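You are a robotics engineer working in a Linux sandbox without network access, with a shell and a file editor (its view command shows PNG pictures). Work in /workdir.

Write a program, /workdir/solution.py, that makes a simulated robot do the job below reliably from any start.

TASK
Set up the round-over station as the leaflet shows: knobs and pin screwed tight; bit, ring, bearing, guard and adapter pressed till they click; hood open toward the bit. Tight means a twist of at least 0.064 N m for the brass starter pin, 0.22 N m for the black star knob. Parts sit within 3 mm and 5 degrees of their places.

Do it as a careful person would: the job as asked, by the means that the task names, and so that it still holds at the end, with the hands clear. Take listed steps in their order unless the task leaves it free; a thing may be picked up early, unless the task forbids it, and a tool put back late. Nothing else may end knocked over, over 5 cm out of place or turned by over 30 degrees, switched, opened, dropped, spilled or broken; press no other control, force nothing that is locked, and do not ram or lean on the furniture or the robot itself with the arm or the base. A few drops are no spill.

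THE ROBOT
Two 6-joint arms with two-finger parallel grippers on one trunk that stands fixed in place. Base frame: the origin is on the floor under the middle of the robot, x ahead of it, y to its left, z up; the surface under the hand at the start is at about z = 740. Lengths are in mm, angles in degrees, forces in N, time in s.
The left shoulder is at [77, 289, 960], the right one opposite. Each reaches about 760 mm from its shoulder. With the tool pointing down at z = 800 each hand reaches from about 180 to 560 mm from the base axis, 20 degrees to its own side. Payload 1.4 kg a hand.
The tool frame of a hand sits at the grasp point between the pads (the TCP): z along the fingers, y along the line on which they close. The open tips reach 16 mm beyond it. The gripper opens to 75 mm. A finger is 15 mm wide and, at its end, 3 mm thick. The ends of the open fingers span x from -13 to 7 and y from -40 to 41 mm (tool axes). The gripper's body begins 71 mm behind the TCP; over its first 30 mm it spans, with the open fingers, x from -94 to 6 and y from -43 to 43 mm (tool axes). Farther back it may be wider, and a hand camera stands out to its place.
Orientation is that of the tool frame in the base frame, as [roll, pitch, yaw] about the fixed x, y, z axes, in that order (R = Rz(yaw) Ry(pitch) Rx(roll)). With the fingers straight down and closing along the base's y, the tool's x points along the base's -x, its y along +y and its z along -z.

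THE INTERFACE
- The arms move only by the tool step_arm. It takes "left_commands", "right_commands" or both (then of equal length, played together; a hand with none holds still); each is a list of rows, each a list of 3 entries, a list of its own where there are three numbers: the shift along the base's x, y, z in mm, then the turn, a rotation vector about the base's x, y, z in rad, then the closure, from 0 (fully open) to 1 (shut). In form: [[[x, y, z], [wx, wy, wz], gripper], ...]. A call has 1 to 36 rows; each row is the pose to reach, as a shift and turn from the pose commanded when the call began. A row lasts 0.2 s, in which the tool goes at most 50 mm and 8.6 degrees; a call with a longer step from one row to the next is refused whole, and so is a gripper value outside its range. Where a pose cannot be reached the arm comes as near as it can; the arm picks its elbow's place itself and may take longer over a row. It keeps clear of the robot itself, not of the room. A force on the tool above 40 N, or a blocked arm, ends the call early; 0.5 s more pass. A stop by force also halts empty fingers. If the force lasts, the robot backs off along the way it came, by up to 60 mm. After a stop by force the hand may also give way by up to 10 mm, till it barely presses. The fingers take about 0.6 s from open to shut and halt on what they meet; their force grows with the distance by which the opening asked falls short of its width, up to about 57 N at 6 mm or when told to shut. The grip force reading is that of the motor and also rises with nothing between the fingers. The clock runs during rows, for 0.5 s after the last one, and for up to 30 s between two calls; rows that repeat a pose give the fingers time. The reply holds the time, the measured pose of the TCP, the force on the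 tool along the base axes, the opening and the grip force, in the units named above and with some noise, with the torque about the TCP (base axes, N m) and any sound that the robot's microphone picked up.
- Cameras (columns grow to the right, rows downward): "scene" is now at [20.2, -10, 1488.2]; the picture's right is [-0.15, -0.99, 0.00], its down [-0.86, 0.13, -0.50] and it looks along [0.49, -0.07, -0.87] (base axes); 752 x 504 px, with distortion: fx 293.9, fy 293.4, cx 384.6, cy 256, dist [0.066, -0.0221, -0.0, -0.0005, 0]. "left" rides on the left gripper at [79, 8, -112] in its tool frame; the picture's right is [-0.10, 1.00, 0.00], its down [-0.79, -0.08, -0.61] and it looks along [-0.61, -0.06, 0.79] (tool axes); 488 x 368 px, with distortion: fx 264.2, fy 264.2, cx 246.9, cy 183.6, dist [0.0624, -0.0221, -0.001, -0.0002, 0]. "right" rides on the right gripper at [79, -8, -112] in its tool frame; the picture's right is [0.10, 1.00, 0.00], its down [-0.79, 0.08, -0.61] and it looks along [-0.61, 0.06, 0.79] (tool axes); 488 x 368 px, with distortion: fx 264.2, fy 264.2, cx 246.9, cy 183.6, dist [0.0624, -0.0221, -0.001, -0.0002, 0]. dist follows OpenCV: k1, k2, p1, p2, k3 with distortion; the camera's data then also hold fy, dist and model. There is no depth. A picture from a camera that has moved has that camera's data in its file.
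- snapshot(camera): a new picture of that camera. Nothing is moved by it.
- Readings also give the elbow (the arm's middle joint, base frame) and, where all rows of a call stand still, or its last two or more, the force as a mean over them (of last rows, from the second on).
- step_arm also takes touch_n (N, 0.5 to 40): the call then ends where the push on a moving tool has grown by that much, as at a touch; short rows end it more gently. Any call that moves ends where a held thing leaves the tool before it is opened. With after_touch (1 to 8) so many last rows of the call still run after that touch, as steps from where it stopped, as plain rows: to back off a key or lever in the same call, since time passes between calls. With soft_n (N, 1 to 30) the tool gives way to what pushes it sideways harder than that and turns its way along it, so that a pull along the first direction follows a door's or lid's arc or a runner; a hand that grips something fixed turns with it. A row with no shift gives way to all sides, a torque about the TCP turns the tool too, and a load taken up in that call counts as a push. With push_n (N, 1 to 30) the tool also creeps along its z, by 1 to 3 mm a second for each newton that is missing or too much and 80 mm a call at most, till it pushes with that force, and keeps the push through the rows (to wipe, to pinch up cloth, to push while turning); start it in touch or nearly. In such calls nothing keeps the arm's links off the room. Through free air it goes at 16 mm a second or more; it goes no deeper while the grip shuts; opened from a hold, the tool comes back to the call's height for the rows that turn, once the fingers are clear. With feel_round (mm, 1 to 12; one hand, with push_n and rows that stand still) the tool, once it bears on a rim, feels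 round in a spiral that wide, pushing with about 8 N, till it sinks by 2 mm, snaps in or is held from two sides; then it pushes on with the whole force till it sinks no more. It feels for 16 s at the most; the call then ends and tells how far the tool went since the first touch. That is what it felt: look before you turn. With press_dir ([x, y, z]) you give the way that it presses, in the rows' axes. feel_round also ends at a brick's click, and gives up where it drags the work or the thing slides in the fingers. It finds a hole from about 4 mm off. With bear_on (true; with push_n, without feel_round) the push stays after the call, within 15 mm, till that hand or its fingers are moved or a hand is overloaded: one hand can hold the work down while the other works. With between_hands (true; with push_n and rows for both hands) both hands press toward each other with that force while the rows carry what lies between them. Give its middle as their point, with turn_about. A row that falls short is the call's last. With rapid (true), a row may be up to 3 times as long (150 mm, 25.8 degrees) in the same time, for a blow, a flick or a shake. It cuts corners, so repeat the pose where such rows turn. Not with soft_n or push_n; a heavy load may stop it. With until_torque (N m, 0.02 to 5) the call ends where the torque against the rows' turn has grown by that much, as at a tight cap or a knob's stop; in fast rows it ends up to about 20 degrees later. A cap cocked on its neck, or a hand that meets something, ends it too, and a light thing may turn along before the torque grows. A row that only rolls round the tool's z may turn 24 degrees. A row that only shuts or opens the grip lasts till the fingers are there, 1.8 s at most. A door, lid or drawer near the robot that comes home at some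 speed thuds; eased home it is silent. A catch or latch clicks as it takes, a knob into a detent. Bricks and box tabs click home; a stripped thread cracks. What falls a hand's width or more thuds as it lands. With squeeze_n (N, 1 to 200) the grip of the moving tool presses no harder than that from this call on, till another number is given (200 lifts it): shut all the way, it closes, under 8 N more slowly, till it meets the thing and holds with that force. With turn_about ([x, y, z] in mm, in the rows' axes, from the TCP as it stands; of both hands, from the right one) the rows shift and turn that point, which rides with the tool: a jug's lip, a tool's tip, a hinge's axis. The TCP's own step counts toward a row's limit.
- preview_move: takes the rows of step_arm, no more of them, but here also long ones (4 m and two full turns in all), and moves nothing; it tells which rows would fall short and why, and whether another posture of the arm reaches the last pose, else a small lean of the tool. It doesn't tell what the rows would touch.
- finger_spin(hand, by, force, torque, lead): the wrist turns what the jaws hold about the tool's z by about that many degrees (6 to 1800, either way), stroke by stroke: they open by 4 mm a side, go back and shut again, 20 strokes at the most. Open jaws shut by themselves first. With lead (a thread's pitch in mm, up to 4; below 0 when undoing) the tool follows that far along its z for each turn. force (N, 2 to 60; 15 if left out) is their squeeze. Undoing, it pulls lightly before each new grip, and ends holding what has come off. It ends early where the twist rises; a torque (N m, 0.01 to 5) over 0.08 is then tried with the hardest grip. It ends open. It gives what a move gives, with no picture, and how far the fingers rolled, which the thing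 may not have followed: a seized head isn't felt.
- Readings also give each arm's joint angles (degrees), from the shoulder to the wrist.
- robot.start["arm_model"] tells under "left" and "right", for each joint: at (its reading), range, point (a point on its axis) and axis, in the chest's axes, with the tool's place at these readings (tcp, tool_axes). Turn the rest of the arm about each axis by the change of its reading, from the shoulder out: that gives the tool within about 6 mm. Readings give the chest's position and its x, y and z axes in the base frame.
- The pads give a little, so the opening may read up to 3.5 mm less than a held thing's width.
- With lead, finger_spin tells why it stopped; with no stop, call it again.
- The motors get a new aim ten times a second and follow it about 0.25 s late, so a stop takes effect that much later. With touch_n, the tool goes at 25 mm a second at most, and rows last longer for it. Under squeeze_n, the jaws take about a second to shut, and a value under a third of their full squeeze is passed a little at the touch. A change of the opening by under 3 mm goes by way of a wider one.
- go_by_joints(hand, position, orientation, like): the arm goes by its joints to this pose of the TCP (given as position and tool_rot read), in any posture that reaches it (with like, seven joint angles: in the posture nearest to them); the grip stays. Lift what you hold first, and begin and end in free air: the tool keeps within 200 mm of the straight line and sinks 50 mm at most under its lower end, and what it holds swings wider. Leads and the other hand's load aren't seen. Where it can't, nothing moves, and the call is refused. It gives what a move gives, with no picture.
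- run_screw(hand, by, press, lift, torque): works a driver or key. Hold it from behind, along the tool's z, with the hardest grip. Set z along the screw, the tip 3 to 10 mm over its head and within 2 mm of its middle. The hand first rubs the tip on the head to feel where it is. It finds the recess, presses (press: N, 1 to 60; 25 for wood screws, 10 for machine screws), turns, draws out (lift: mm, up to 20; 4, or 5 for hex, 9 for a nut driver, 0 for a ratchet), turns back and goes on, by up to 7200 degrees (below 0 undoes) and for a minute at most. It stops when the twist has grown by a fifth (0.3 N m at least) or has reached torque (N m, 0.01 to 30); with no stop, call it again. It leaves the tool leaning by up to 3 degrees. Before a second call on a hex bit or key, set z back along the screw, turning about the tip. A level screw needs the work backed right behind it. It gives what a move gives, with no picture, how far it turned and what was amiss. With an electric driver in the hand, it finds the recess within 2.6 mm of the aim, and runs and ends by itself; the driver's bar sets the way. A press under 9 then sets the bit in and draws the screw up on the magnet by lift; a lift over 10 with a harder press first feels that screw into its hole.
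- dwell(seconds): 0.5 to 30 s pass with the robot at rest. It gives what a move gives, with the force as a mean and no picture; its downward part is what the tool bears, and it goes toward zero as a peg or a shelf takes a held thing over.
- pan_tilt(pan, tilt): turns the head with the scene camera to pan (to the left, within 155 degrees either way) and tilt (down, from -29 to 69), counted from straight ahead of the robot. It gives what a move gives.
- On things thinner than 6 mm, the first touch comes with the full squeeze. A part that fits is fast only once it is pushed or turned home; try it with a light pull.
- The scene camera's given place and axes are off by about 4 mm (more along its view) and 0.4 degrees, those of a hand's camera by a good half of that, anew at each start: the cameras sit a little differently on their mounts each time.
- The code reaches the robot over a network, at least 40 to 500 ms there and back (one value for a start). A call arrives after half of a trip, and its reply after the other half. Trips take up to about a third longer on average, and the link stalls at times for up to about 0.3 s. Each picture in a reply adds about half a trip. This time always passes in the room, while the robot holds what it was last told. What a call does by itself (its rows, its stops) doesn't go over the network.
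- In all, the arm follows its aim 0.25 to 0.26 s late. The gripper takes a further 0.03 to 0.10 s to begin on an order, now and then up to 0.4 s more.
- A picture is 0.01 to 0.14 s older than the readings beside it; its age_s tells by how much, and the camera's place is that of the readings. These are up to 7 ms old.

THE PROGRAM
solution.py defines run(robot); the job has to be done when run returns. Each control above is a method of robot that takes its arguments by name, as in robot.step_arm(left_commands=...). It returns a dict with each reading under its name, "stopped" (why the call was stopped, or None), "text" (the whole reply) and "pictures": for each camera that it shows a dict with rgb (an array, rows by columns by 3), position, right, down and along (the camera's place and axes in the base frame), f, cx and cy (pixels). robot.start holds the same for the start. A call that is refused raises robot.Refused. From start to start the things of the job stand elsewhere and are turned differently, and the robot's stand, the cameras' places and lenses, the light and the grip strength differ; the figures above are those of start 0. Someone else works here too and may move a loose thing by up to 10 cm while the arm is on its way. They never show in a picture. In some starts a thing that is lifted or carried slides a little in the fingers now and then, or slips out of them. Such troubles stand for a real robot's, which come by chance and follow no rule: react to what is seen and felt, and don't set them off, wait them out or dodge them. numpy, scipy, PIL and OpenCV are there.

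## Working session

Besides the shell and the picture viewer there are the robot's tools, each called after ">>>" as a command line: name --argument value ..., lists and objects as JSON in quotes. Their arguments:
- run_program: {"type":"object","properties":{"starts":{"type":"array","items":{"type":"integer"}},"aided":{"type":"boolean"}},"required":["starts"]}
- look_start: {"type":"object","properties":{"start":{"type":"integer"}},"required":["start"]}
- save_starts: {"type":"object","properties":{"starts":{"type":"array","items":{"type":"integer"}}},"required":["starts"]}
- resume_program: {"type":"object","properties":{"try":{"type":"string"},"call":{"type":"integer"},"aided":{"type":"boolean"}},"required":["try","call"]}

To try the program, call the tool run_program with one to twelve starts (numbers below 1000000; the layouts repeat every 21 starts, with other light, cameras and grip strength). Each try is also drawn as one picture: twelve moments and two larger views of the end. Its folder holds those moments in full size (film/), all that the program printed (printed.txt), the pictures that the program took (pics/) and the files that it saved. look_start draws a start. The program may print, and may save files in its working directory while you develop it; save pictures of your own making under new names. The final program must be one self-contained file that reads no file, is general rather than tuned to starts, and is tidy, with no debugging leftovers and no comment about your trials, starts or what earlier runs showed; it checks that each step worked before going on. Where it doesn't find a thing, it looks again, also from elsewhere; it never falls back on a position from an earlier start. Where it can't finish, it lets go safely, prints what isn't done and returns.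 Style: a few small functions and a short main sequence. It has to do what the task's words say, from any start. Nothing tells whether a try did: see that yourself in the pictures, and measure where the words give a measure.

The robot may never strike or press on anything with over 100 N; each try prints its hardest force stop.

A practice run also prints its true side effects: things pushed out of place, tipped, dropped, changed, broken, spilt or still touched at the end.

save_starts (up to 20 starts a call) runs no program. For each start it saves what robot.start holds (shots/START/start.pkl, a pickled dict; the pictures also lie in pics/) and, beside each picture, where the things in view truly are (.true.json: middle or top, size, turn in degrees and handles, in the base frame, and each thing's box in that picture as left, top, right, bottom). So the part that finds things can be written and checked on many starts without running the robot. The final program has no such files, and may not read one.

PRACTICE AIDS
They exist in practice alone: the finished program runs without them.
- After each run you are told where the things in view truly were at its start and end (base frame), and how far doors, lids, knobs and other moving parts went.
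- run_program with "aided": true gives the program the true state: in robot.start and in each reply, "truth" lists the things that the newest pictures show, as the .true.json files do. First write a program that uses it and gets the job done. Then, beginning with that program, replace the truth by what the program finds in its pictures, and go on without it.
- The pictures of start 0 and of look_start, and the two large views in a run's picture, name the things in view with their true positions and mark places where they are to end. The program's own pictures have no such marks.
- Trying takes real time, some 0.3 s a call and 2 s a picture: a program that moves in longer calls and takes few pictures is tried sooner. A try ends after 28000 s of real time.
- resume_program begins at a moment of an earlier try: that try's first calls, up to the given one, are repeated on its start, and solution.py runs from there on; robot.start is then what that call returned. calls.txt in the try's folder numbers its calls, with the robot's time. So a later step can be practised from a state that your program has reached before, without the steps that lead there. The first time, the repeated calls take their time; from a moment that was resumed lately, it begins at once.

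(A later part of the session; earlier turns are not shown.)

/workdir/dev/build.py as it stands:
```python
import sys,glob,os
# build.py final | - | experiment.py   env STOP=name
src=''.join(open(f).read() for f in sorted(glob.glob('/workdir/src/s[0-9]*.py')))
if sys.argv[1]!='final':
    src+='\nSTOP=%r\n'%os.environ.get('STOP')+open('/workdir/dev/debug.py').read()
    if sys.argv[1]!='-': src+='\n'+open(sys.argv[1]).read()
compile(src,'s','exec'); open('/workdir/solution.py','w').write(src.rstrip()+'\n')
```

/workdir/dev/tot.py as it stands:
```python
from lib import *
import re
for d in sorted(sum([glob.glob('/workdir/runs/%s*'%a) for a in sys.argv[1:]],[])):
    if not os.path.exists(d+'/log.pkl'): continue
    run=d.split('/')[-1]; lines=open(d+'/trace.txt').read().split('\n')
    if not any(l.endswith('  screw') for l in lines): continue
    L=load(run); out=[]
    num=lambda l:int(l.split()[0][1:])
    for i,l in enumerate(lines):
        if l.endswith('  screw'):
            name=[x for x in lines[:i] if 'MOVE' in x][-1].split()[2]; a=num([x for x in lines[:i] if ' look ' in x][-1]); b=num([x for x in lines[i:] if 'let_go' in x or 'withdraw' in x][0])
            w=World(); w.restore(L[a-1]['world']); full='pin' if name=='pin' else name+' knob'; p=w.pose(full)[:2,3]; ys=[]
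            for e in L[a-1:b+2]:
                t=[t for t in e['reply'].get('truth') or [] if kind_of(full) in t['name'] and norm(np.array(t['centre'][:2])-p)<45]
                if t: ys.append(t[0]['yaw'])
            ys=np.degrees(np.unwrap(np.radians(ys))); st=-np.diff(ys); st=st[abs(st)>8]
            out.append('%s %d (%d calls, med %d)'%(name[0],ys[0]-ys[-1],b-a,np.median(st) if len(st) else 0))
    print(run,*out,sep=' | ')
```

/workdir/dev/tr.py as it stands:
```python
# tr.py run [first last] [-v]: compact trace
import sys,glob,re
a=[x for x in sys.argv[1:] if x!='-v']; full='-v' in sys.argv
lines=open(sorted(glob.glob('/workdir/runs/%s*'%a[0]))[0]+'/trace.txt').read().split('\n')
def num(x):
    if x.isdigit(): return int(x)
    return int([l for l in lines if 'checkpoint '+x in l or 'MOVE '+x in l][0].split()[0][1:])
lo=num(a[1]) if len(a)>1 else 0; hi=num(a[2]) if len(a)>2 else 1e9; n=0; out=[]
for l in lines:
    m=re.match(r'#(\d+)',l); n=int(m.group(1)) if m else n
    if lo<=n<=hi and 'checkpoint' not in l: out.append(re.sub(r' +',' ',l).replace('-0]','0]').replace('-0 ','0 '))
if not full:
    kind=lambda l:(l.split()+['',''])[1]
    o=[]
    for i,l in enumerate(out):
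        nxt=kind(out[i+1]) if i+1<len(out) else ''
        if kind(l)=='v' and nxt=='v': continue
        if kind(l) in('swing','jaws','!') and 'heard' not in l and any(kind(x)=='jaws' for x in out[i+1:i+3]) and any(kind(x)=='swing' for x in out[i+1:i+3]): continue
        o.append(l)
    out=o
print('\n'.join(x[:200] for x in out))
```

```bash
cd /workdir/dev; python3 build.py final; cmp ../solution.py ../runs/038_start600/solution.py && echo same; python3 tot.py 039; python3 tr.py 039_start629 adapter "right featherboard" | head -24 | cut -c1-200; echo; python3 tr.py 039_start608 adapter "right featherboard" | head -8 | cut -c1-200; echo;  python3 tr.py 039_start608 "right knob" hood | tail -24 | cut -c1-200
```

```text
same
039_start600 | p 2160 (72 calls, med 128) | l 2184 (90 calls, med 110) | r 2184 (90 calls, med 110)
039_start603 | p 2174 (76 calls, med 128) | l 2185 (92 calls, med 102) | r 2184 (76 calls, med 127)
039_start604 | p 2160 (72 calls, med 128) | l 2185 (96 calls, med 97) | r 2184 (80 calls, med 122)
039_start608 | p 2160 (72 calls, med 127) | l 2182 (96 calls, med 98) | r 2192 (88 calls, med 111) | r 2 (10 calls, med 0)
039_start629 | p 2176 (72 calls, med 126) | l 2183 (92 calls, med 101) | r 2195 (84 calls, med 117)
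039_start650 | p 2159 (72 calls, med 127) | l 2183 (104 calls, med 95) | r 2187 (90 calls, med 38)
#532 look plate 0.69 hood 0.96 (484.3 -138.3 780.0 y-1.0 t0.3) <497 -130 807 y0 t0>
#532 MOVE adapter right (574.8 -303.3 785.1 y-84.0 t15.0) > hood True (479.7 -140.3 860.0 y22.9 t15.0)
#534 look plate 0.76 adapter 0.93 (576.1 -311.1 740.0 y-0.1 t0.0) <592 -301 762 y9 t0>
#538 v [-2.9 -1.4 23.9|-0.2 0.7 -0.1] [-3 0 0]
#539 look plate 0.48 adapter 0.81 (576.8 -312.0 740.0 y-0.9 t0.0) <592 -301 762 y9 t0>
#544 v [1.0 -0.3 0.2|0.1 -0.2 -0.3] [0 0 0]
#545 jaws 33.8 [-2 0 0]
#546 ! stopped stopped in row 11 (right hand): the force on the tool changed by as mu
#546 PRINT Trouble: the adapter does not come free.
#546 withdraw
#546 put_down
#564 v [0.9 -0.2 -0.2|-0.1 0.1 -0.2] [-2 0 9]
#565 ! stopped stopped in row 2 (right hand): the force on the tool changed by as muc
#566 jaws 49.9 [0 0 1]
#567 locate
#569 look plate 0.97 holder nan
#569 search adapter True (271.2 -276.0 740.0 y0.1 t0.0) <286 -270 762 y10 t0> 33/0.94/0.30/270,-275,y32,t1 32/0.91/0.31/271,-276,y0,t0 31/0.93/0.30/270,-276,y-94,t0
#571 look plate 0.67 holder nan
#571 search adapter True (270.7 -274.6 740.0 y90.0 t0.0) <286 -270 762 y10 t0> 54/0.94/0.43/269,-276,y142,t1 53/0.94/0.44/270,-274,y100,t0 52/0.94/0.43/270,-275,y-5,t0
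#571 MOVE adapter right (270.7 -270.6 784.9 y-90.0 t10.0) > hood True (479.9 -140.1 859.8 y-1.2 t10.1)
#574 look plate 0.81 adapter 0.87 (270.6 -275.5 740.3 y89.2 t0.0) <286 -270 762 y10 t0>
#575 v [-0.0 0.9 21.4|-0.1 -0.1 0.5] [0 0 1]
#576 look plate 0.92 adapter 0.89 (270.7 -275.5 740.3 y89.1 t0.0) <286 -270 762 y10 t0>
#578 v [-0.3 0.2 0.3|-0.1 -0.0 -0.2] [0 0 1]

#523 look plate 0.81 hood 0.85 (484.0 -137.0 779.6 y-1.6 t0.3) <496 -130 807 y0 t0>
#523 MOVE adapter right (576.8 -319.1 785.2 y60.1 t20.0) > hood True (479.3 -138.8 860.2 y22.5 t20.1)
#525 look plate 0.82 adapter 0.78 (575.4 -311.0 740.0 y0.5 t0.0) <592 -301 762 y9 t0>
#527 v [-1.0 -0.1 23.8|-0.0 0.0 0.2] [3 0 0]
#528 look plate 0.71 adapter 0.65 (575.8 -310.4 740.0 y0.6 t0.0) <592 -301 762 y9 t0>
#531 v [0.1 0.5 0.2|-0.1 -0.3 0.0] [0 0 0]
#532 jaws 33.7 [-2 0 0]
#534 look plate 0.76 adapter 0.84 (574.3 -311.8 772.1 y0.8 t1.8) <591 -301 794 y9 t1>

#469 ! stopped stopped in row 16 (right hand): the torque grew by the amount asked; t
#469 swing 0.4 (490.2 -237.6 839.4 y53.1 t43.1) [-2 -1 2] <0.02 0.04 0.00>
#469 let_go
#470 jaws 42.2 [-1 0 0]
#470 leave
#472 look plate 0.71 right knob 0.85 (494.0 -234.4 785.2 y-104.5 t0.6) <508 -30 814 y-28 t0> <508 -230 814 y-51 t0>
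#472 PRINT Trouble: the right knob does not sit fast in its place.
#472 withdraw
#473 jaws 49.5 [1 0 -1]
#474 MOVE right knob right (489.9 -234.1 841.1 y3.6 t10.0) > plate True (488.6 -236.6 841.2 y-1.5 t10.0)
#476 look plate 0.67 right knob 0.80 (493.6 -236.3 786.3 y-104.8 t0.5) <508 -30 814 y-28 t0> <508 -230 814 y-51 t0>
#477 v [-2.3 -0.1 23.5|-0.2 0.5 0.3] [0 0 0]
#478 look plate 0.69 right knob 0.82 (493.1 -237.2 785.9 y-106.0 t0.7) <508 -30 814 y-28 t0> <508 -230 814 y-51 t0>
#482 v [0.9 -0.3 -0.0|-0.2 -0.1 0.1] [-1 0 0]
#483 jaws 32.5 [-3 0 0]
#483 screw
#484 swing 0.07 (489.6 -238.1 841.8 y1.0 t10.7) [3 1 4] <-0.08 0.28 -0.08>
#487 jaws 32.7 [-4 -1 0]
#488 ! stopped stopped in row 5 (right hand): the torque grew by the amount asked; th
#488 swing 0.4 (490.5 -242.5 841.3 y74.0 t9.6) [0 0 2] <0.10 0.21 -0.05>
#488 let_go
#489 jaws 42.7 [0 0 0]
#489 leave
#491 look plate 0.81 right knob 0.77 (493.2 -236.5 785.6 y-108.4 t0.4) <508 -30 814 y-28 t0> <508 -230 814 y-53 t0>
```

```bash
cd /workdir/dev; grep -E "MOVE|PRINT|END|  screw|  insert" ../runs/039_start650/trace.txt | cut -c1-150; echo; python3 tr.py 039_start600 bearing pin | grep -v " v \[" | tail -32 | cut -c1-140; python3 tr.py 039_start603 ring bearing | head -12 | cut -c1-140
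```

```text
#4 MOVE bit left (466.1 186.0 788.8 y-13.1 t25.0) > plate True (418.5 -128.8 790.7 y-48.2 t25.0)
#18   insert
#42 MOVE ring left (589.7 176.2 785.5 y-13.2 t30.0) > plate True (420.2 -124.2 793.0 y-48.5 t30.0)
#53   insert
#207 PRINT Trouble: the ring does not go in.
#207   insert
#228 MOVE ring left (593.6 167.9 786.6 y10.5 t30.6) > plate True (425.9 -124.0 793.1 y-72.6 t30.0)
#237   insert
#392 MOVE bearing right (474.5 82.8 781.6 y34.6 t25.1) > bit True (421.9 -130.7 805.4 y-1.1 t25.0)
#407   insert
#466 MOVE pin right (473.2 130.9 788.0 y22.2 t35.0) > plate True (374.6 -203.7 809.7 y83.0 t34.9)
#475   insert
#490   screw
#562 MOVE fence right (436.4 -498.9 785.5 y-6.9 t5.0) > plate True (445.4 -128.7 825.3 y-90.9 t5.0)
#573 PRINT Trouble: the fence slid in the fingers.
#602 MOVE fence right (421.4 -494.9 785.7 y-7.7 t10.0) > plate True (442.5 -118.7 825.4 y-91.1 t10.0)
#612   insert
#634 MOVE left knob left (526.2 171.6 814.0 y-19.8 t34.8) > plate True (488.3 -33.2 841.3 y-37.1 t34.9)
#644   insert
#647 PRINT Trouble: the left knob slipped out of the fingers.
#766 MOVE left knob left (506.1 39.7 775.3 y-36.7 t40.0) > table False (276.0 10.4 772.2 y60.0 t36.0)
#775   insert
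#793 PRINT Trouble: the left knob is not where it should be.
#801 MOVE left knob left (270.5 -7.8 760.4 y-118.0 t33.9) > table False (270.7 18.9 760.1 y-84.0 t33.1)
#814   insert
#828 MOVE left knob left (276.7 3.5 767.6 y-82.6 t19.8) > plate True (488.5 -28.4 838.0 y-48.9 t59.9)
#837   insert
#852   screw
#956 MOVE right knob right (524.3 90.1 813.6 y16.3 t39.9) > plate True (483.3 -234.1 840.7 y-1.0 t39.9)
#961 PRINT Trouble: the right knob is not where it should be.
#971 MOVE right knob left (524.1 88.5 781.1 y-119.6 t5.8) > table False (316.6 115.9 763.0 y-54.0 t3.1)
#988   insert
#1005 MOVE right knob right (319.7 112.0 766.9 y-54.4 t23.9) > plate True (485.6 -240.2 838.8 y46.9 t55.0)
#1016   insert
#1034   screw
#1126 MOVE hood right (330.5 -312.9 794.9 y-25.5 t10.0) > fence True (477.8 -133.0 834.7 y-15.9 t10.0)
#1137   insert
#1162 MOVE adapter right (573.8 -314.3 785.2 y72.0 t20.0) > hood True (476.7 -136.2 860.1 y23.1 t20.0)
#1170   insert
#1189 MOVE right featherboard left (663.7 87.0 814.6 y-1.8 t45.2) > fence False (437.7 -41.4 858.7 y-0.8 t45.0)
#1202   insert
#1222 MOVE right featherboard right (445.3 -45.3 861.0 y88.1 t9.4) > fence True (442.7 -229.4 859.6 y89.2 t10.0)
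#1234   insert
#1251 MOVE left featherboard left (667.1 168.3 815.2 y-1.8 t40.1) > fence True (438.0 -41.5 859.2 y-0.8 t40.0)
#1264   insert
#1284 MOVE guard left (612.1 89.1 798.3 y-2.1 t40.2) > fence True (436.4 -133.5 850.1 y-0.8 t40.0)
#1294   insert
#1323 PRINT The station is set up.
#1324 END cpu 346

#81 insert
#83 look plate 0.80 bearing 0.86 (486.1 18.9 832.2 y-35.8 t7.0) <490 23 837 y-37 t1>
#86 look plate 0.77 bearing 0.84 (485.4 15.0 802.6 y-36.7 t0.6) <489 20 807 y-38 t6>
#94 look plate 0.66 bearing 0.83 (486.0 14.9 789.3 y-36.7 t0.2) <490 20 795 y-38 t7>
#94 press
#95 push 8 (480.4 16.5 803.1 y-24.7 t22.5) [-2 1 8] <0.06 0.13 -0.01>
#96 push 12 (480.2 16.1 802.8 y-24.7 t22.6) [-3 2 12] <-0.02 0.08 0.00>
#97 push 15 (480.2 16.4 801.8 y-24.7 t22.6) [-3 2 15] <0.03 0.09 -0.02>
#103 press
#104 push 8 (480.2 16.2 803.0 y-24.9 t22.5) [-1 1 7] <0.02 0.09 -0.02>
#105 push 12 (480.3 16.4 802.7 y-24.8 t22.5) [-2 2 12] <0.02 0.10 0.05>
#106 push 15 (480.0 16.5 802.2 y-24.7 t22.5) [-3 2 15] <-0.02 0.12 0.01>
#106 let_go
#107 jaws 27.3 [-1 1 4]
#107 leave
#109 look plate 0.76 bearing 0.67 (485.6 14.8 787.2 y-36.6 t0.8) <490 20 792 y-39 t0>
#109 PRINT Trouble: the bearing does not sit fast in its place.
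#109 withdraw
#110 jaws 35.2 [2 -1 0]
#111 MOVE bearing left (480.8 14.8 805.9 y-0.7 t19.2) > bit True (480.0 15.1 804.9 y-0.7 t19.9)
#113 look plate 0.79 bearing 0.79 (485.3 15.1 787.5 y-36.6 t0.9) <490 20 792 y-39 t0>
#115 look plate 0.79 bearing 0.78 (485.2 15.2 787.7 y-36.6 t0.8) <490 20 792 y-39 t0>
#118 jaws 17.9 [-3 1 0]
#118 press
#119 ! heard snap
#119 push 8 (479.3 14.3 804.7 y-0.6 t19.0) [-1 0 8] <-0.13 0.05 0.01>
#119 press
#119 let_go
#120 jaws 27.6 [0 0 1]
#120 leave
#122 look plate 0.82 bearing 0.89 (485.4 15.3 786.8 y-36.6 t1.6) <490 20 791 y-39 t0>
#122 MOVE pin left (416.1 303.1 788.2 y20.4 t15.0) > plate True (431.0 -45.5 810.0 y-48.7 t15.0)
#37 look plate 0.91 bit 0.86 (441.9 -125.9 747.1 y-24.0 t0.2) <440 -130 771 y-24 t0>
#37 MOVE ring left (519.4 184.5 785.6 y-7.1 t30.0) > plate True (436.9 -120.4 793.0 y-47.9 t30.0)
#39 look plate 0.95 holder 0.57 ring 0.75 (525.6 183.6 765.9 y5.0 t0.0) <525 179 769 y5 t0> <415 81 767 y5 t0>
#41 v [0.9 0.0 21.4|-0.0 -0.4 0.1] [0 0 1]
#42 look plate 0.82 holder 0.61 ring 0.79 (525.1 183.6 765.9 y5.0 t0.0) <525 179 769 y5 t0> <415 81 767 y5 t0>
#43 v [6.4 -3.3 11.1|-0.5 -1.5 0.1] [-4 2 11]
#43 PRINT Trouble: the fingers met something beside the ring.
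#43 withdraw
#44 jaws 74.4 [-1 1 3]
#45 MOVE ring left (518.2 181.5 785.5 y17.0 t30.0) > plate True (438.7 -119.0 793.0 y-71.8 t30.0)
#47 look plate nan holder 0.61 ring 0.70 (525.2 183.6 765.9 y5.0 t0.0) <525 179 769 y5 t0> <415 81 767 y5 t0>
#48 v [-3.5 -0.2 20.7|-0.3 0.6 0.1] [-1 0 0]
```

```bash
cd /workdir; cmp solution.py runs/038_start600/solution.py && echo identical; wc solution.py; ls runs | tail -20; ls dev | head -100
```

```text
identical
 1863 12004 91855 solution.py
037_start515
037_start516
038_start600
038_start601
038_start602
038_start603
038_start604
038_start605
038_start606
038_start607
038_start608
038_start609
038_start610
038_start611
039_start600
039_start603
039_start604
039_start608
039_start629
039_start650
a.py
att.py
ba1.py
ba2.pkl
ba2.py
base.py
bench.py
bitset.py
build.py
c_ad.py
c_bit.py
c_fb.py
c_hood.py
c_knob.py
c_pin.py
c_ring.py
c_ring2.py
c_ring3.py
cache.py
cache0.pkl
cache1.pkl
cal.py
cam.py
col.py
core.py
d1.py
debug.py
e1.py
e2.py
e3.py
e4.py
e5.py
e6.py
e6h.py
e7.py
e8.py
e9.py
ed.py
ev.py
exp2.py
exp3.py
exp4.py
fb.py
feat.py
feat0.pkl
feat1.pkl
fing.pkl
fing.py
fing2.py
first.pkl
fl.py
fp.py
geo.py
h.py
hs.py
hv.py
ins.py
k.py
kin.py
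lag.py
land.pkl
land.py
lay.py
lay2.py
lay3.py
lib.py
mkd.sh
mkfirst.py
mkset.py
mont.py
moved.py
mp.py
mv.py
oor.py
ov.py
pre.py
rel.py
scr.py
se.py
se2.py
sheet.py
show.py
slid.py
snap.py
so.py
src_v1
src_v10
src_v11
src_v2
src_v3
src_v4
src_v5
src_v6
src_v7
src_v8
src_v9
survey.py
sv.py
t1.py
t10.py
```

>>> run_program --starts '[717,718,719,720,721,722,723,724,725,734,750,754]' --aided false

```text
start 717: the program ran to its end; ended at 1522 s after 626 calls; force stops 0; side effects: none; picture: runs/040_start717/film.png
truly, at the start (base frame, mm): aluminium fence middle [543.0, -368.0, 769.0], turned 2.0 degrees; grey dust hood middle [363.0, -249.0, 767.0], turned -65.0 degrees; yellow featherboard middle [614.0, 259.0, 786.0], turned -110.0 degrees; yellow featherboard middle [585.0, 182.0, 786.0], turned -110.0 degrees; yellow round-over bit middle [438.0, 331.0, 769.0], turned -110.0 degrees; red insert ring middle [546.0, 283.0, 769.0], turned -110.0 degrees; guide bearing middle [405.0, 241.0, 767.0], turned -110.0 degrees; brass starter pin middle [422.0, 286.0, 769.0], turned -110.0 degrees; orange bit guard middle [520.0, 207.0, 777.0], turned -110.0 degrees; blue hose adapter middle [626.0, -182.0, 762.0], turned -63.0 degrees; black star knob middle [486.0, 305.0, 786.0], turned -110.0 degrees; black star knob middle [459.0, 230.0, 786.0], turned -110.0 degrees; red slat middle [513.0, 440.0, 760.0], turned 0.0 degrees; cream slat middle [513.0, 473.0, 760.0], turned 0.0 degrees; brown slat middle [513.0, 407.0, 760.0], turned 0.0 degrees; brown slat middle [513.0, 506.0, 760.0], turned 0.0 degrees
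truly, at the end (base frame, mm): aluminium fence middle [493.0, -30.0, 809.0], turned -90.0 degrees; grey dust hood middle [497.0, -29.0, 807.0], turned -90.0 degrees; yellow featherboard middle [455.0, 63.0, 830.0], turned -90.0 degrees; yellow featherboard middle [455.0, -122.0, 830.0], turned -91.0 degrees; yellow round-over bit middle [440.0, -30.0, 771.0], turned -112.0 degrees; red insert ring middle [440.0, -30.0, 776.0], turned -139.0 degrees; guide bearing middle [440.0, -30.0, 791.0], turned -91.0 degrees; brass starter pin middle [390.0, -95.0, 791.0], turned -173.0 degrees; orange bit guard middle [437.0, -30.0, 829.0], turned -90.0 degrees; blue hose adapter middle [497.0, -29.0, 839.0], turned -52.0 degrees; black star knob middle [508.0, 70.0, 814.0], turned -131.0 degrees; black star knob middle [508.0, -130.0, 814.0], turned -168.0 degrees; red slat middle [513.0, 440.0, 760.0], turned 0.0 degrees; brown slat middle [513.0, 407.0, 760.0], turned 0.0 degrees; cream slat middle [513.0, 473.0, 760.0], turned 0.0 degrees; brown slat middle [513.0, 506.0, 760.0], turned 0.0 degrees
The station is set up.

start 718: the program ran to its end; ended at 1651 s after 632 calls; force stops 0; side effects: none; picture: runs/040_start718/film.png
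truly, at the start (base frame, mm): aluminium fence middle [522.0, -370.0, 769.0], turned 0.0 degrees; grey dust hood middle [327.0, -206.0, 767.0], turned -77.0 degrees; yellow featherboard middle [626.0, 277.0, 786.0], turned -87.0 degrees; yellow featherboard middle [630.0, 195.0, 786.0], turned -87.0 degrees; yellow round-over bit middle [437.0, 276.0, 769.0], turned -87.0 degrees; red insert ring middle [555.0, 273.0, 769.0], turned -87.0 degrees; guide bearing middle [441.0, 180.0, 767.0], turned -87.0 degrees; brass starter pin middle [439.0, 228.0, 769.0], turned -87.0 degrees; orange bit guard middle [560.0, 193.0, 777.0], turned -87.0 degrees; blue hose adapter middle [527.0, -276.0, 762.0], turned -72.0 degrees; black star knob middle [491.0, 270.0, 786.0], turned -87.0 degrees; black star knob middle [495.0, 190.0, 786.0], turned -87.0 degrees; red slat middle [513.0, 440.0, 760.0], turned 0.0 degrees; brown slat middle [513.0, 407.0, 760.0], turned 0.0 degrees; cream slat middle [513.0, 473.0, 760.0], turned 0.0 degrees; brown slat middle [513.0, 506.0, 760.0], turned 0.0 degrees
truly, at the end (base frame, mm): aluminium fence middle [492.0, -30.0, 809.0], turned -90.0 degrees; grey dust hood middle [496.0, -30.0, 807.0], turned -90.0 degrees; yellow featherboard middle [454.0, 61.0, 830.0], turned -90.0 degrees; yellow featherboard middle [454.0, -122.0, 830.0], turned -90.0 degrees; yellow round-over bit middle [440.0, -30.0, 771.0], turned -113.0 degrees; red insert ring middle [440.0, -30.0, 776.0], turned -125.0 degrees; guide bearing middle [440.0, -30.0, 791.0], turned -139.0 degrees; brass starter pin middle [390.0, -95.0, 791.0], turned -126.0 degrees; orange bit guard middle [436.0, -31.0, 829.0], turned -90.0 degrees; blue hose adapter middle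 [496.0, -30.0, 839.0], turned -38.0 degrees; black star knob middle [508.0, 70.0, 814.0], turned -119.0 degrees; black star knob middle [508.0, -130.0, 814.0], turned -130.0 degrees; red slat middle [513.0, 440.0, 760.0], turned 0.0 degrees; brown slat middle [513.0, 407.0, 760.0], turned 0.0 degrees; cream slat middle [513.0, 473.0, 760.0], turned 0.0 degrees; brown slat middle [513.0, 506.0, 760.0], turned 0.0 degrees
The station is set up.

start 719: the program ran to its end; ended at 1760 s after 794 calls; force stops 0; side effects: none; picture: runs/040_start719/film.png
truly, at the start (base frame, mm): aluminium fence middle [394.0, -364.0, 769.0], turned -1.0 degrees; grey dust hood middle [343.0, -217.0, 767.0], turned -114.0 degrees; yellow featherboard middle [529.0, 282.0, 786.0], turned -81.0 degrees; yellow featherboard middle [542.0, 201.0, 786.0], turned -81.0 degrees; yellow round-over bit middle [341.0, 259.0, 769.0], turned -81.0 degrees; red insert ring middle [459.0, 270.0, 769.0], turned -81.0 degrees; guide bearing middle [356.0, 165.0, 767.0], turned -81.0 degrees; brass starter pin middle [348.0, 212.0, 769.0], turned -81.0 degrees; orange bit guard middle [472.0, 191.0, 777.0], turned -81.0 degrees; blue hose adapter middle [586.0, -214.0, 762.0], turned -120.0 degrees; black star knob middle [395.0, 260.0, 786.0], turned -81.0 degrees; black star knob middle [408.0, 181.0, 786.0], turned -81.0 degrees; drilled bit holder middle [443.0, 227.0, 763.0], turned -81.0 degrees
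truly, at the end (base frame, mm): aluminium fence middle [493.0, -30.0, 809.0], turned -90.0 degrees; grey dust hood middle [497.0, -30.0, 807.0], turned -90.0 degrees; yellow featherboard middle [455.0, 62.0, 830.0], turned -90.0 degrees; yellow featherboard middle [455.0, -122.0, 830.0], turned -90.0 degrees; yellow round-over bit middle [440.0, -30.0, 771.0], turned 139.0 degrees; red insert ring middle [440.0, -30.0, 776.0], turned -114.0 degrees; guide bearing middle [440.0, -30.0, 791.0], turned -141.0 degrees; brass starter pin middle [390.0, -95.0, 791.0], turned 172.0 degrees; orange bit guard middle [437.0, -30.0, 829.0], turned -90.0 degrees; blue hose adapter middle [497.0, -30.0, 839.0], turned -145.0 degrees; black star knob middle [508.0, 70.0, 814.0], turned -106.0 degrees; black star knob middle [508.0, -130.0, 814.0], turned -131.0 degrees; red slat middle [513.0, 440.0, 760.0], turned 0.0 degrees; cream slat middle [513.0, 473.0, 760.0], turned 0.0 degrees; brown slat middle [513.0, 407.0, 760.0], turned 0.0 degrees; brown slat middle [513.0, 506.0, 760.0], turned 0.0 degrees
The station is set up.

start 720: the program ran to its end; ended at 1677 s after 686 calls; force stops 0; side effects: none; picture: runs/040_start720/film.png
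truly, at the start (base frame, mm): aluminium fence middle [490.0, -395.0, 769.0], turned -3.0 degrees; grey dust hood middle [372.0, -245.0, 767.0], turned -92.0 degrees; yellow featherboard middle [634.0, 223.0, 786.0], turned -96.0 degrees; yellow featherboard middle [626.0, 141.0, 786.0], turned -96.0 degrees; yellow round-over bit middle [447.0, 249.0, 769.0], turned -96.0 degrees; red insert ring middle [563.0, 229.0, 769.0], turned -96.0 degrees; guide bearing middle [437.0, 154.0, 767.0], turned -96.0 degrees; brass starter pin middle [442.0, 201.0, 769.0], turned -96.0 degrees; orange bit guard middle [556.0, 149.0, 777.0], turned -96.0 degrees; blue hose adapter middle [515.0, -254.0, 762.0], turned -69.0 degrees; black star knob middle [500.0, 236.0, 786.0], turned -96.0 degrees; black star knob middle [491.0, 156.0, 786.0], turned -96.0 degrees; cream slat middle [563.0, 423.0, 760.0], turned 0.0 degrees; brown slat middle [563.0, 456.0, 760.0], turned 0.0 degrees; red slat middle [563.0, 390.0, 760.0], turned 0.0 degrees; red slat middle [563.0, 489.0, 760.0], turned 0.0 degrees
truly, at the end (base frame, mm): aluminium fence middle [542.0, -80.0, 809.0], turned -90.0 degrees; grey dust hood middle [547.0, -80.0, 807.0], turned -90.0 degrees; yellow featherboard middle [505.0, 12.0, 830.0], turned -91.0 degrees; yellow featherboard middle [504.0, -171.0, 830.0], turned -90.0 degrees; yellow round-over bit middle [490.0, -80.0, 771.0], turned -125.0 degrees; red insert ring middle [490.0, -80.0, 776.0], turned -114.0 degrees; guide bearing middle [490.0, -80.0, 791.0], turned -138.0 degrees; brass starter pin middle [440.0, -145.0, 791.0], turned -125.0 degrees; orange bit guard middle [486.0, -79.0, 829.0], turned -90.0 degrees; blue hose adapter middle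 [547.0, -80.0, 839.0], turned -143.0 degrees; black star knob middle [558.0, 20.0, 814.0], turned -131.0 degrees; black star knob middle [558.0, -180.0, 814.0], turned -156.0 degrees; brown slat middle [563.0, 456.0, 760.0], turned 0.0 degrees; cream slat middle [563.0, 423.0, 760.0], turned 0.0 degrees; red slat middle [563.0, 489.0, 760.0], turned 0.0 degrees; red slat middle [563.0, 390.0, 760.0], turned 0.0 degrees
The station is set up.

start 721: the program ran to its end; ended at 1920 s after 879 calls; force stops 0; side effects: none; picture: runs/040_start721/film.png
truly, at the start (base frame, mm): aluminium fence middle [447.0, -455.0, 769.0], turned 2.0 degrees; grey dust hood middle [284.0, -233.0, 767.0], turned -82.0 degrees; yellow featherboard middle [573.0, 216.0, 786.0], turned -88.0 degrees; yellow featherboard middle [576.0, 134.0, 786.0], turned -88.0 degrees; yellow round-over bit middle [384.0, 216.0, 769.0], turned -88.0 degrees; red insert ring middle [502.0, 212.0, 769.0], turned -88.0 degrees; guide bearing middle [387.0, 120.0, 767.0], turned -88.0 degrees; brass starter pin middle [385.0, 168.0, 769.0], turned -88.0 degrees; orange bit guard middle [506.0, 132.0, 777.0], turned -88.0 degrees; blue hose adapter middle [581.0, -327.0, 762.0], turned -56.0 degrees; black star knob middle [438.0, 210.0, 786.0], turned -88.0 degrees; black star knob middle [441.0, 130.0, 786.0], turned -88.0 degrees; brown slat middle [513.0, 406.0, 760.0], turned 0.0 degrees; cream slat middle [513.0, 373.0, 760.0], turned 0.0 degrees; red slat middle [513.0, 439.0, 760.0], turned 0.0 degrees; red slat middle [513.0, 340.0, 760.0], turned 0.0 degrees
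truly, at the end (base frame, mm): aluminium fence middle [493.0, -130.0, 809.0], turned -90.0 degrees; grey dust hood middle [497.0, -130.0, 807.0], turned -90.0 degrees; yellow featherboard middle [455.0, -38.0, 830.0], turned -91.0 degrees; yellow featherboard middle [455.0, -221.0, 830.0], turned -90.0 degrees; yellow round-over bit middle [440.0, -130.0, 771.0], turned -125.0 degrees; red insert ring middle [440.0, -130.0, 776.0], turned -172.0 degrees; guide bearing middle [440.0, -130.0, 791.0], turned -113.0 degrees; brass starter pin middle [390.0, -195.0, 791.0], turned -114.0 degrees; orange bit guard middle [437.0, -130.0, 829.0], turned -90.0 degrees; blue hose adapter middle [497.0, -130.0, 839.0], turned -44.0 degrees; black star knob middle [508.0, -30.0, 814.0], turned -131.0 degrees; black star knob middle [508.0, -230.0, 814.0], turned -156.0 degrees; red slat middle [513.0, 439.0, 760.0], turned 0.0 degrees; brown slat middle [513.0, 406.0, 760.0], turned 0.0 degrees; cream slat middle [513.0, 472.0, 760.0], turned 0.0 degrees; cream slat middle [513.0, 373.0, 760.0], turned 0.0 degrees
Trouble: the ring does not go in.
The station is set up.

start 722: the program ran to its end; ended at 1743 s after 687 calls; force stops 0; side effects: none; picture: runs/040_start722/film.png
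truly, at the start (base frame, mm): aluminium fence middle [440.0, -359.0, 769.0], turned -4.0 degrees; grey dust hood middle [334.0, -231.0, 767.0], turned -82.0 degrees; yellow featherboard middle [495.0, 251.0, 786.0], turned -88.0 degrees; yellow featherboard middle [497.0, 169.0, 786.0], turned -88.0 degrees; yellow round-over bit middle [305.0, 252.0, 769.0], turned -88.0 degrees; red insert ring middle [424.0, 248.0, 769.0], turned -88.0 degrees; guide bearing middle [308.0, 156.0, 767.0], turned -88.0 degrees; brass starter pin middle [307.0, 204.0, 769.0], turned -88.0 degrees; orange bit guard middle [427.0, 168.0, 777.0], turned -88.0 degrees; blue hose adapter middle [486.0, -213.0, 762.0], turned -90.0 degrees; black star knob middle [360.0, 246.0, 786.0], turned -88.0 degrees; black star knob middle [362.0, 166.0, 786.0], turned -88.0 degrees; drilled bit holder middle [403.0, 207.0, 763.0], turned -88.0 degrees
truly, at the end (base frame, mm): aluminium fence middle [493.0, -30.0, 809.0], turned -90.0 degrees; grey dust hood middle [497.0, -30.0, 807.0], turned -90.0 degrees; yellow featherboard middle [455.0, 62.0, 830.0], turned -90.0 degrees; yellow featherboard middle [454.0, -122.0, 830.0], turned -91.0 degrees; yellow round-over bit middle [440.0, -30.0, 771.0], turned -43.0 degrees; red insert ring middle [440.0, -30.0, 776.0], turned -138.0 degrees; guide bearing middle [440.0, -30.0, 791.0], turned -88.0 degrees; brass starter pin middle [390.0, -95.0, 791.0], turned -30.0 degrees; orange bit guard middle [437.0, -30.0, 829.0], turned -90.0 degrees; blue hose adapter middle [497.0, -30.0, 839.0], turned -151.0 degrees; black star knob middle [508.0, 70.0, 814.0], turned -168.0 degrees; black star knob middle [508.0, -130.0, 814.0], turned 167.0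 degrees; red slat middle [513.0, 440.0, 760.0], turned 0.0 degrees; cream slat middle [513.0, 473.0, 760.0], turned 0.0 degrees; brown slat middle [513.0, 407.0, 760.0], turned 0.0 degrees; brown slat middle [513.0, 506.0, 760.0], turned 0.0 degrees
Trouble: the bearing does not sit fast in its place.
Trouble: the right hand stopped on its way: out of reach.
The station is set up.

start 723: the program ran to its end; ended at 1952 s after 647 calls; force stops 0; side effects: none; picture: runs/040_start723/film.png
truly, at the start (base frame, mm): aluminium fence middle [502.0, -358.0, 769.0], turned 2.0 degrees; grey dust hood middle [340.0, -217.0, 767.0], turned -111.0 degrees; yellow featherboard middle [526.0, 248.0, 786.0], turned -93.0 degrees; yellow featherboard middle [522.0, 166.0, 786.0], turned -93.0 degrees; yellow round-over bit middle [338.0, 267.0, 769.0], turned -93.0 degrees; red insert ring middle [455.0, 252.0, 769.0], turned -93.0 degrees; guide bearing middle [332.0, 171.0, 767.0], turned -93.0 degrees; brass starter pin middle [335.0, 219.0, 769.0], turned -93.0 degrees; orange bit guard middle [452.0, 172.0, 777.0], turned -93.0 degrees; blue hose adapter middle [520.0, -243.0, 762.0], turned -92.0 degrees; black star knob middle [391.0, 255.0, 786.0], turned -93.0 degrees; black star knob middle [386.0, 176.0, 786.0], turned -93.0 degrees; drilled bit holder middle [431.0, 213.0, 763.0], turned -93.0 degrees
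truly, at the end (base frame, mm): aluminium fence middle [493.0, -30.0, 809.0], turned -90.0 degrees; grey dust hood middle [497.0, -30.0, 807.0], turned -90.0 degrees; yellow featherboard middle [455.0, 62.0, 830.0], turned -90.0 degrees; yellow featherboard middle [455.0, -122.0, 830.0], turned -91.0 degrees; yellow round-over bit middle [440.0, -30.0, 771.0], turned -42.0 degrees; red insert ring middle [440.0, -30.0, 776.0], turned -127.0 degrees; brass starter pin middle [390.0, -95.0, 791.0], turned -90.0 degrees; orange bit guard middle [437.0, -30.0, 829.0], turned -90.0 degrees; blue hose adapter middle [497.0, -30.0, 839.0], turned -81.0 degrees; black star knob middle [508.0, 70.0, 814.0], turned -119.0 degrees; black star knob middle [508.0, -130.0, 814.0], turned -166.0 degrees; red slat middle [513.0, 440.0, 760.0], turned 0.0 degrees; cream slat middle [513.0, 473.0, 760.0], turned 0.0 degrees; brown slat middle [513.0, 407.0, 760.0], turned 0.0 degrees; brown slat middle [513.0, 506.0, 760.0], turned 0.0 degrees; slotted slat holder middle [513.0, 489.0, 747.0], turned -90.0 degrees
Trouble: the left hand is blocked.
Trouble: the guard is not where it should be.
The station is set up.

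start 724: the program ran to its end; ended at 1827 s after 641 calls; force stops 0; side effects: none; picture: runs/040_start724/film.png
truly, at the start (base frame, mm): aluminium fence middle [469.0, -353.0, 769.0], turned -4.0 degrees; grey dust hood middle [325.0, -217.0, 767.0], turned -82.0 degrees; yellow featherboard middle [585.0, 295.0, 786.0], turned -84.0 degrees; yellow featherboard middle [594.0, 213.0, 786.0], turned -84.0 degrees; yellow round-over bit middle [396.0, 283.0, 769.0], turned -84.0 degrees; red insert ring middle [514.0, 287.0, 769.0], turned -84.0 degrees; guide bearing middle [406.0, 187.0, 767.0], turned -84.0 degrees; brass starter pin middle [401.0, 235.0, 769.0], turned -84.0 degrees; orange bit guard middle [524.0, 207.0, 777.0], turned -84.0 degrees; blue hose adapter middle [542.0, -208.0, 762.0], turned -107.0 degrees; black star knob middle [451.0, 280.0, 786.0], turned -84.0 degrees; black star knob middle [459.0, 201.0, 786.0], turned -84.0 degrees; red slat middle [513.0, 440.0, 760.0], turned 0.0 degrees; cream slat middle [513.0, 473.0, 760.0], turned 0.0 degrees; brown slat middle [513.0, 407.0, 760.0], turned 0.0 degrees; brown slat middle [513.0, 506.0, 760.0], turned 0.0 degrees
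truly, at the end (base frame, mm): aluminium fence middle [493.0, -31.0, 809.0], turned -90.0 degrees; grey dust hood middle [497.0, -31.0, 807.0], turned -90.0 degrees; yellow featherboard middle [455.0, 61.0, 830.0], turned -90.0 degrees; yellow featherboard middle [455.0, -123.0, 830.0], turned -90.0 degrees; yellow round-over bit middle [440.0, -30.0, 771.0], turned -113.0 degrees; red insert ring middle [440.0, -30.0, 776.0], turned -114.0 degrees; guide bearing middle [440.0, -30.0, 791.0], turned -92.0 degrees; brass starter pin middle [390.0, -95.0, 791.0], turned -104.0 degrees; orange bit guard middle [437.0, -31.0, 829.0], turned -90.0 degrees; blue hose adapter middle [497.0, -31.0, 839.0], turned -157.0 degrees; black star knob middle [508.0, 70.0, 814.0], turned -118.0 degrees; black star knob middle [508.0, -130.0, 814.0], turned -132.0 degrees; red slat middle [513.0, 440.0, 760.0], turned 0.0 degrees; brown slat middle [513.0, 407.0, 760.0], turned 0.0 degrees; cream slat middle [513.0, 473.0, 760.0], turned 0.0 degrees; brown slat middle [513.0, 506.0, 760.0], turned 0.0 degrees
The station is set up.

start 725: the program ran to its end; ended at 1561 s after 628 calls; force stops 0; side effects: none; picture: runs/040_start725/film.png
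truly, at the start (base frame, mm): aluminium fence middle [459.0, -352.0, 769.0], turned -5.0 degrees; grey dust hood middle [304.0, -208.0, 767.0], turned -70.0 degrees; yellow featherboard middle [525.0, 276.0, 786.0], turned -102.0 degrees; yellow featherboard middle [507.0, 196.0, 786.0], turned -102.0 degrees; yellow round-over bit middle [341.0, 324.0, 769.0], turned -102.0 degrees; red insert ring middle [455.0, 290.0, 769.0], turned -102.0 degrees; guide bearing middle [321.0, 230.0, 767.0], turned -102.0 degrees; brass starter pin middle [331.0, 277.0, 769.0], turned -102.0 degrees; orange bit guard middle [439.0, 212.0, 777.0], turned -102.0 degrees; blue hose adapter middle [541.0, -230.0, 762.0], turned -69.0 degrees; black star knob middle [392.0, 304.0, 786.0], turned -102.0 degrees; black star knob middle [375.0, 226.0, 786.0], turned -102.0 degrees; red slat middle [513.0, 440.0, 760.0], turned 0.0 degrees; cream slat middle [513.0, 473.0, 760.0], turned 0.0 degrees; brown slat middle [513.0, 407.0, 760.0], turned 0.0 degrees; brown slat middle [513.0, 506.0, 760.0], turned 0.0 degrees
truly, at the end (base frame, mm): aluminium fence middle [493.0, -30.0, 809.0], turned -90.0 degrees; grey dust hood middle [497.0, -30.0, 807.0], turned -90.0 degrees; yellow featherboard middle [455.0, 62.0, 830.0], turned -90.0 degrees; yellow featherboard middle [454.0, -121.0, 830.0], turned -91.0 degrees; yellow round-over bit middle [440.0, -30.0, 771.0], turned -113.0 degrees; red insert ring middle [440.0, -30.0, 776.0], turned -126.0 degrees; guide bearing middle [440.0, -30.0, 791.0], turned -51.0 degrees; brass starter pin middle [390.0, -95.0, 791.0], turned -78.0 degrees; orange bit guard middle [437.0, -30.0, 829.0], turned -90.0 degrees; blue hose adapter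 middle [497.0, -30.0, 839.0], turned -33.0 degrees; black star knob middle [508.0, 70.0, 814.0], turned -130.0 degrees; black star knob middle [508.0, -130.0, 814.0], turned -157.0 degrees; red slat middle [513.0, 440.0, 760.0], turned 0.0 degrees; cream slat middle [513.0, 473.0, 760.0], turned 0.0 degrees; brown slat middle [513.0, 407.0, 760.0], turned 0.0 degrees; brown slat middle [513.0, 506.0, 760.0], turned 0.0 degrees
The station is set up.

start 734: the program ran to its end; ended at 2595 s after 1252 calls; force stops 0; side effects: none; picture: runs/040_start734/film.png
truly, at the start (base frame, mm): aluminium fence middle [464.0, -463.0, 769.0], turned -7.0 degrees; grey dust hood middle [352.0, -313.0, 767.0], turned -100.0 degrees; yellow featherboard middle [679.0, 176.0, 786.0], turned -91.0 degrees; yellow featherboard middle [678.0, 94.0, 786.0], turned -91.0 degrees; yellow round-over bit middle [490.0, 186.0, 769.0], turned -91.0 degrees; red insert ring middle [607.0, 176.0, 769.0], turned -91.0 degrees; guide bearing middle [488.0, 90.0, 767.0], turned -91.0 degrees; brass starter pin middle [489.0, 138.0, 769.0], turned -91.0 degrees; orange bit guard middle [608.0, 96.0, 777.0], turned -91.0 degrees; blue hose adapter middle [592.0, -301.0, 762.0], turned -81.0 degrees; black star knob middle [543.0, 177.0, 786.0], turned -91.0 degrees; black star knob middle [542.0, 97.0, 786.0], turned -91.0 degrees; brown slat middle [513.0, 406.0, 760.0], turned 0.0 degrees; cream slat middle [513.0, 373.0, 760.0], turned 0.0 degrees; red slat middle [513.0, 439.0, 760.0], turned 0.0 degrees; red slat middle [513.0, 340.0, 760.0], turned 0.0 degrees
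truly, at the end (base frame, mm): aluminium fence middle [493.0, -130.0, 809.0], turned -90.0 degrees; grey dust hood middle [497.0, -130.0, 807.0], turned -90.0 degrees; yellow featherboard middle [455.0, -38.0, 830.0], turned -90.0 degrees; yellow featherboard middle [455.0, -222.0, 830.0], turned -90.0 degrees; yellow round-over bit middle [440.0, -130.0, 771.0], turned -126.0 degrees; red insert ring middle [440.0, -130.0, 776.0], turned -126.0 degrees; guide bearing middle [440.0, -130.0, 791.0], turned -138.0 degrees; brass starter pin middle [390.0, -195.0, 791.0], turned -30.0 degrees; orange bit guard middle [437.0, -130.0, 829.0], turned -90.0 degrees; blue hose adapter middle [497.0, -131.0, 839.0], turned -118.0 degrees; black star knob middle [508.0, -30.0, 814.0], turned -117.0 degrees; black star knob middle [508.0, -230.0, 814.0], turned -108.0 degrees; red slat middle [513.0, 439.0, 760.0], turned 0.0 degrees; cream slat middle [513.0, 472.0, 760.0], turned 0.0 degrees; brown slat middle [513.0, 406.0, 760.0], turned 0.0 degrees; cream slat middle [513.0, 373.0, 760.0], turned 0.0 degrees
Trouble: the right knob slid in the fingers.
Trouble: the right featherboard does not go in.
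Trouble: the right featherboard does not go in.
Trouble: the right featherboard has shifted too far in the fingers.
Trouble: the right featherboard is not where it should be.
The station is set up.

start 750: the program ran to its end; ended at 1594 s after 673 calls; force stops 0; side effects: none; picture: runs/040_start750/film.png
truly, at the start (base frame, mm): aluminium fence middle [526.0, -481.0, 769.0], turned 1.0 degrees; grey dust hood middle [312.0, -231.0, 767.0], turned -93.0 degrees; yellow featherboard middle [596.0, 186.0, 786.0], turned -85.0 degrees; yellow featherboard middle [603.0, 104.0, 786.0], turned -85.0 degrees; yellow round-over bit middle [407.0, 177.0, 769.0], turned -85.0 degrees; red insert ring middle [525.0, 179.0, 769.0], turned -85.0 degrees; guide bearing middle [415.0, 81.0, 767.0], turned -85.0 degrees; brass starter pin middle [411.0, 129.0, 769.0], turned -85.0 degrees; orange bit guard middle [533.0, 99.0, 777.0], turned -85.0 degrees; blue hose adapter middle [562.0, -346.0, 762.0], turned -58.0 degrees; black star knob middle [461.0, 174.0, 786.0], turned -85.0 degrees; black star knob middle [468.0, 94.0, 786.0], turned -85.0 degrees; brown slat middle [513.0, 406.0, 760.0], turned 0.0 degrees; cream slat middle [513.0, 373.0, 760.0], turned 0.0 degrees; red slat middle [513.0, 439.0, 760.0], turned 0.0 degrees; red slat middle [513.0, 340.0, 760.0], turned 0.0 degrees
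truly, at the end (base frame, mm): aluminium fence middle [492.0, -130.0, 809.0], turned -90.0 degrees; grey dust hood middle [497.0, -130.0, 807.0], turned -90.0 degrees; yellow featherboard middle [455.0, -38.0, 830.0], turned -90.0 degrees; yellow featherboard middle [454.0, -221.0, 830.0], turned -90.0 degrees; yellow round-over bit middle [440.0, -130.0, 771.0], turned -113.0 degrees; red insert ring middle [440.0, -130.0, 776.0], turned -127.0 degrees; guide bearing middle [440.0, -130.0, 791.0], turned -101.0 degrees; brass starter pin middle [390.0, -195.0, 791.0], turned -113.0 degrees; orange bit guard middle [436.0, -130.0, 829.0], turned -89.0 degrees; blue hose adapter middle [497.0, -130.0, 839.0], turned -33.0 degrees; black star knob middle [508.0, -30.0, 814.0], turned -119.0 degrees; black star knob middle [508.0, -230.0, 814.0], turned -156.0 degrees; red slat middle [513.0, 439.0, 760.0], turned 0.0 degrees; cream slat middle [513.0, 472.0, 760.0], turned 0.0 degrees; brown slat middle [513.0, 406.0, 760.0], turned 0.0 degrees; cream slat middle [513.0, 373.0, 760.0], turned 0.0 degrees
Trouble: the bearing does not sit fast in its place.
The station is set up.

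start 754: the program ran to its end; ended at 1591 s after 622 calls; force stops 0; side effects: none; picture: runs/040_start754/film.png
truly, at the start (base frame, mm): aluminium fence middle [497.0, -361.0, 769.0], turned -7.0 degrees; grey dust hood middle [314.0, -195.0, 767.0], turned -54.0 degrees; yellow featherboard middle [526.0, 247.0, 786.0], turned -92.0 degrees; yellow featherboard middle [522.0, 166.0, 786.0], turned -92.0 degrees; yellow round-over bit middle [336.0, 262.0, 769.0], turned -92.0 degrees; red insert ring middle [454.0, 249.0, 769.0], turned -92.0 degrees; guide bearing middle [332.0, 166.0, 767.0], turned -92.0 degrees; brass starter pin middle [334.0, 214.0, 769.0], turned -92.0 degrees; orange bit guard middle [452.0, 169.0, 777.0], turned -92.0 degrees; blue hose adapter middle [473.0, -251.0, 762.0], turned -107.0 degrees; black star knob middle [390.0, 252.0, 786.0], turned -92.0 degrees; black star knob middle [387.0, 172.0, 786.0], turned -92.0 degrees; red slat middle [513.0, 440.0, 760.0], turned 0.0 degrees; brown slat middle [513.0, 407.0, 760.0], turned 0.0 degrees; cream slat middle [513.0, 473.0, 760.0], turned 0.0 degrees; brown slat middle [513.0, 506.0, 760.0], turned 0.0 degrees
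truly, at the end (base frame, mm): aluminium fence middle [493.0, -30.0, 809.0], turned -90.0 degrees; grey dust hood middle [497.0, -30.0, 807.0], turned -90.0 degrees; yellow featherboard middle [455.0, 62.0, 830.0], turned -90.0 degrees; yellow featherboard middle [455.0, -123.0, 830.0], turned -90.0 degrees; yellow round-over bit middle [440.0, -30.0, 771.0], turned -16.0 degrees; red insert ring middle [440.0, -30.0, 776.0], turned -126.0 degrees; guide bearing middle [440.0, -30.0, 791.0], turned -90.0 degrees; brass starter pin middle [390.0, -95.0, 791.0], turned -90.0 degrees; orange bit guard middle [437.0, -30.0, 829.0], turned -90.0 degrees; blue hose adapter middle [497.0, -30.0, 839.0], turned -83.0 degrees; black star knob middle [508.0, 70.0, 814.0], turned -118.0 degrees; black star knob middle [508.0, -130.0, 814.0], turned -156.0 degrees; red slat middle [513.0, 440.0, 760.0], turned 0.0 degrees; cream slat middle [513.0, 473.0, 760.0], turned 0.0 degrees; brown slat middle [513.0, 407.0, 760.0], turned 0.0 degrees; brown slat middle [513.0, 506.0, 760.0], turned 0.0 degrees
Trouble: the guard does not sit fast in its place.
The station is set up.
```

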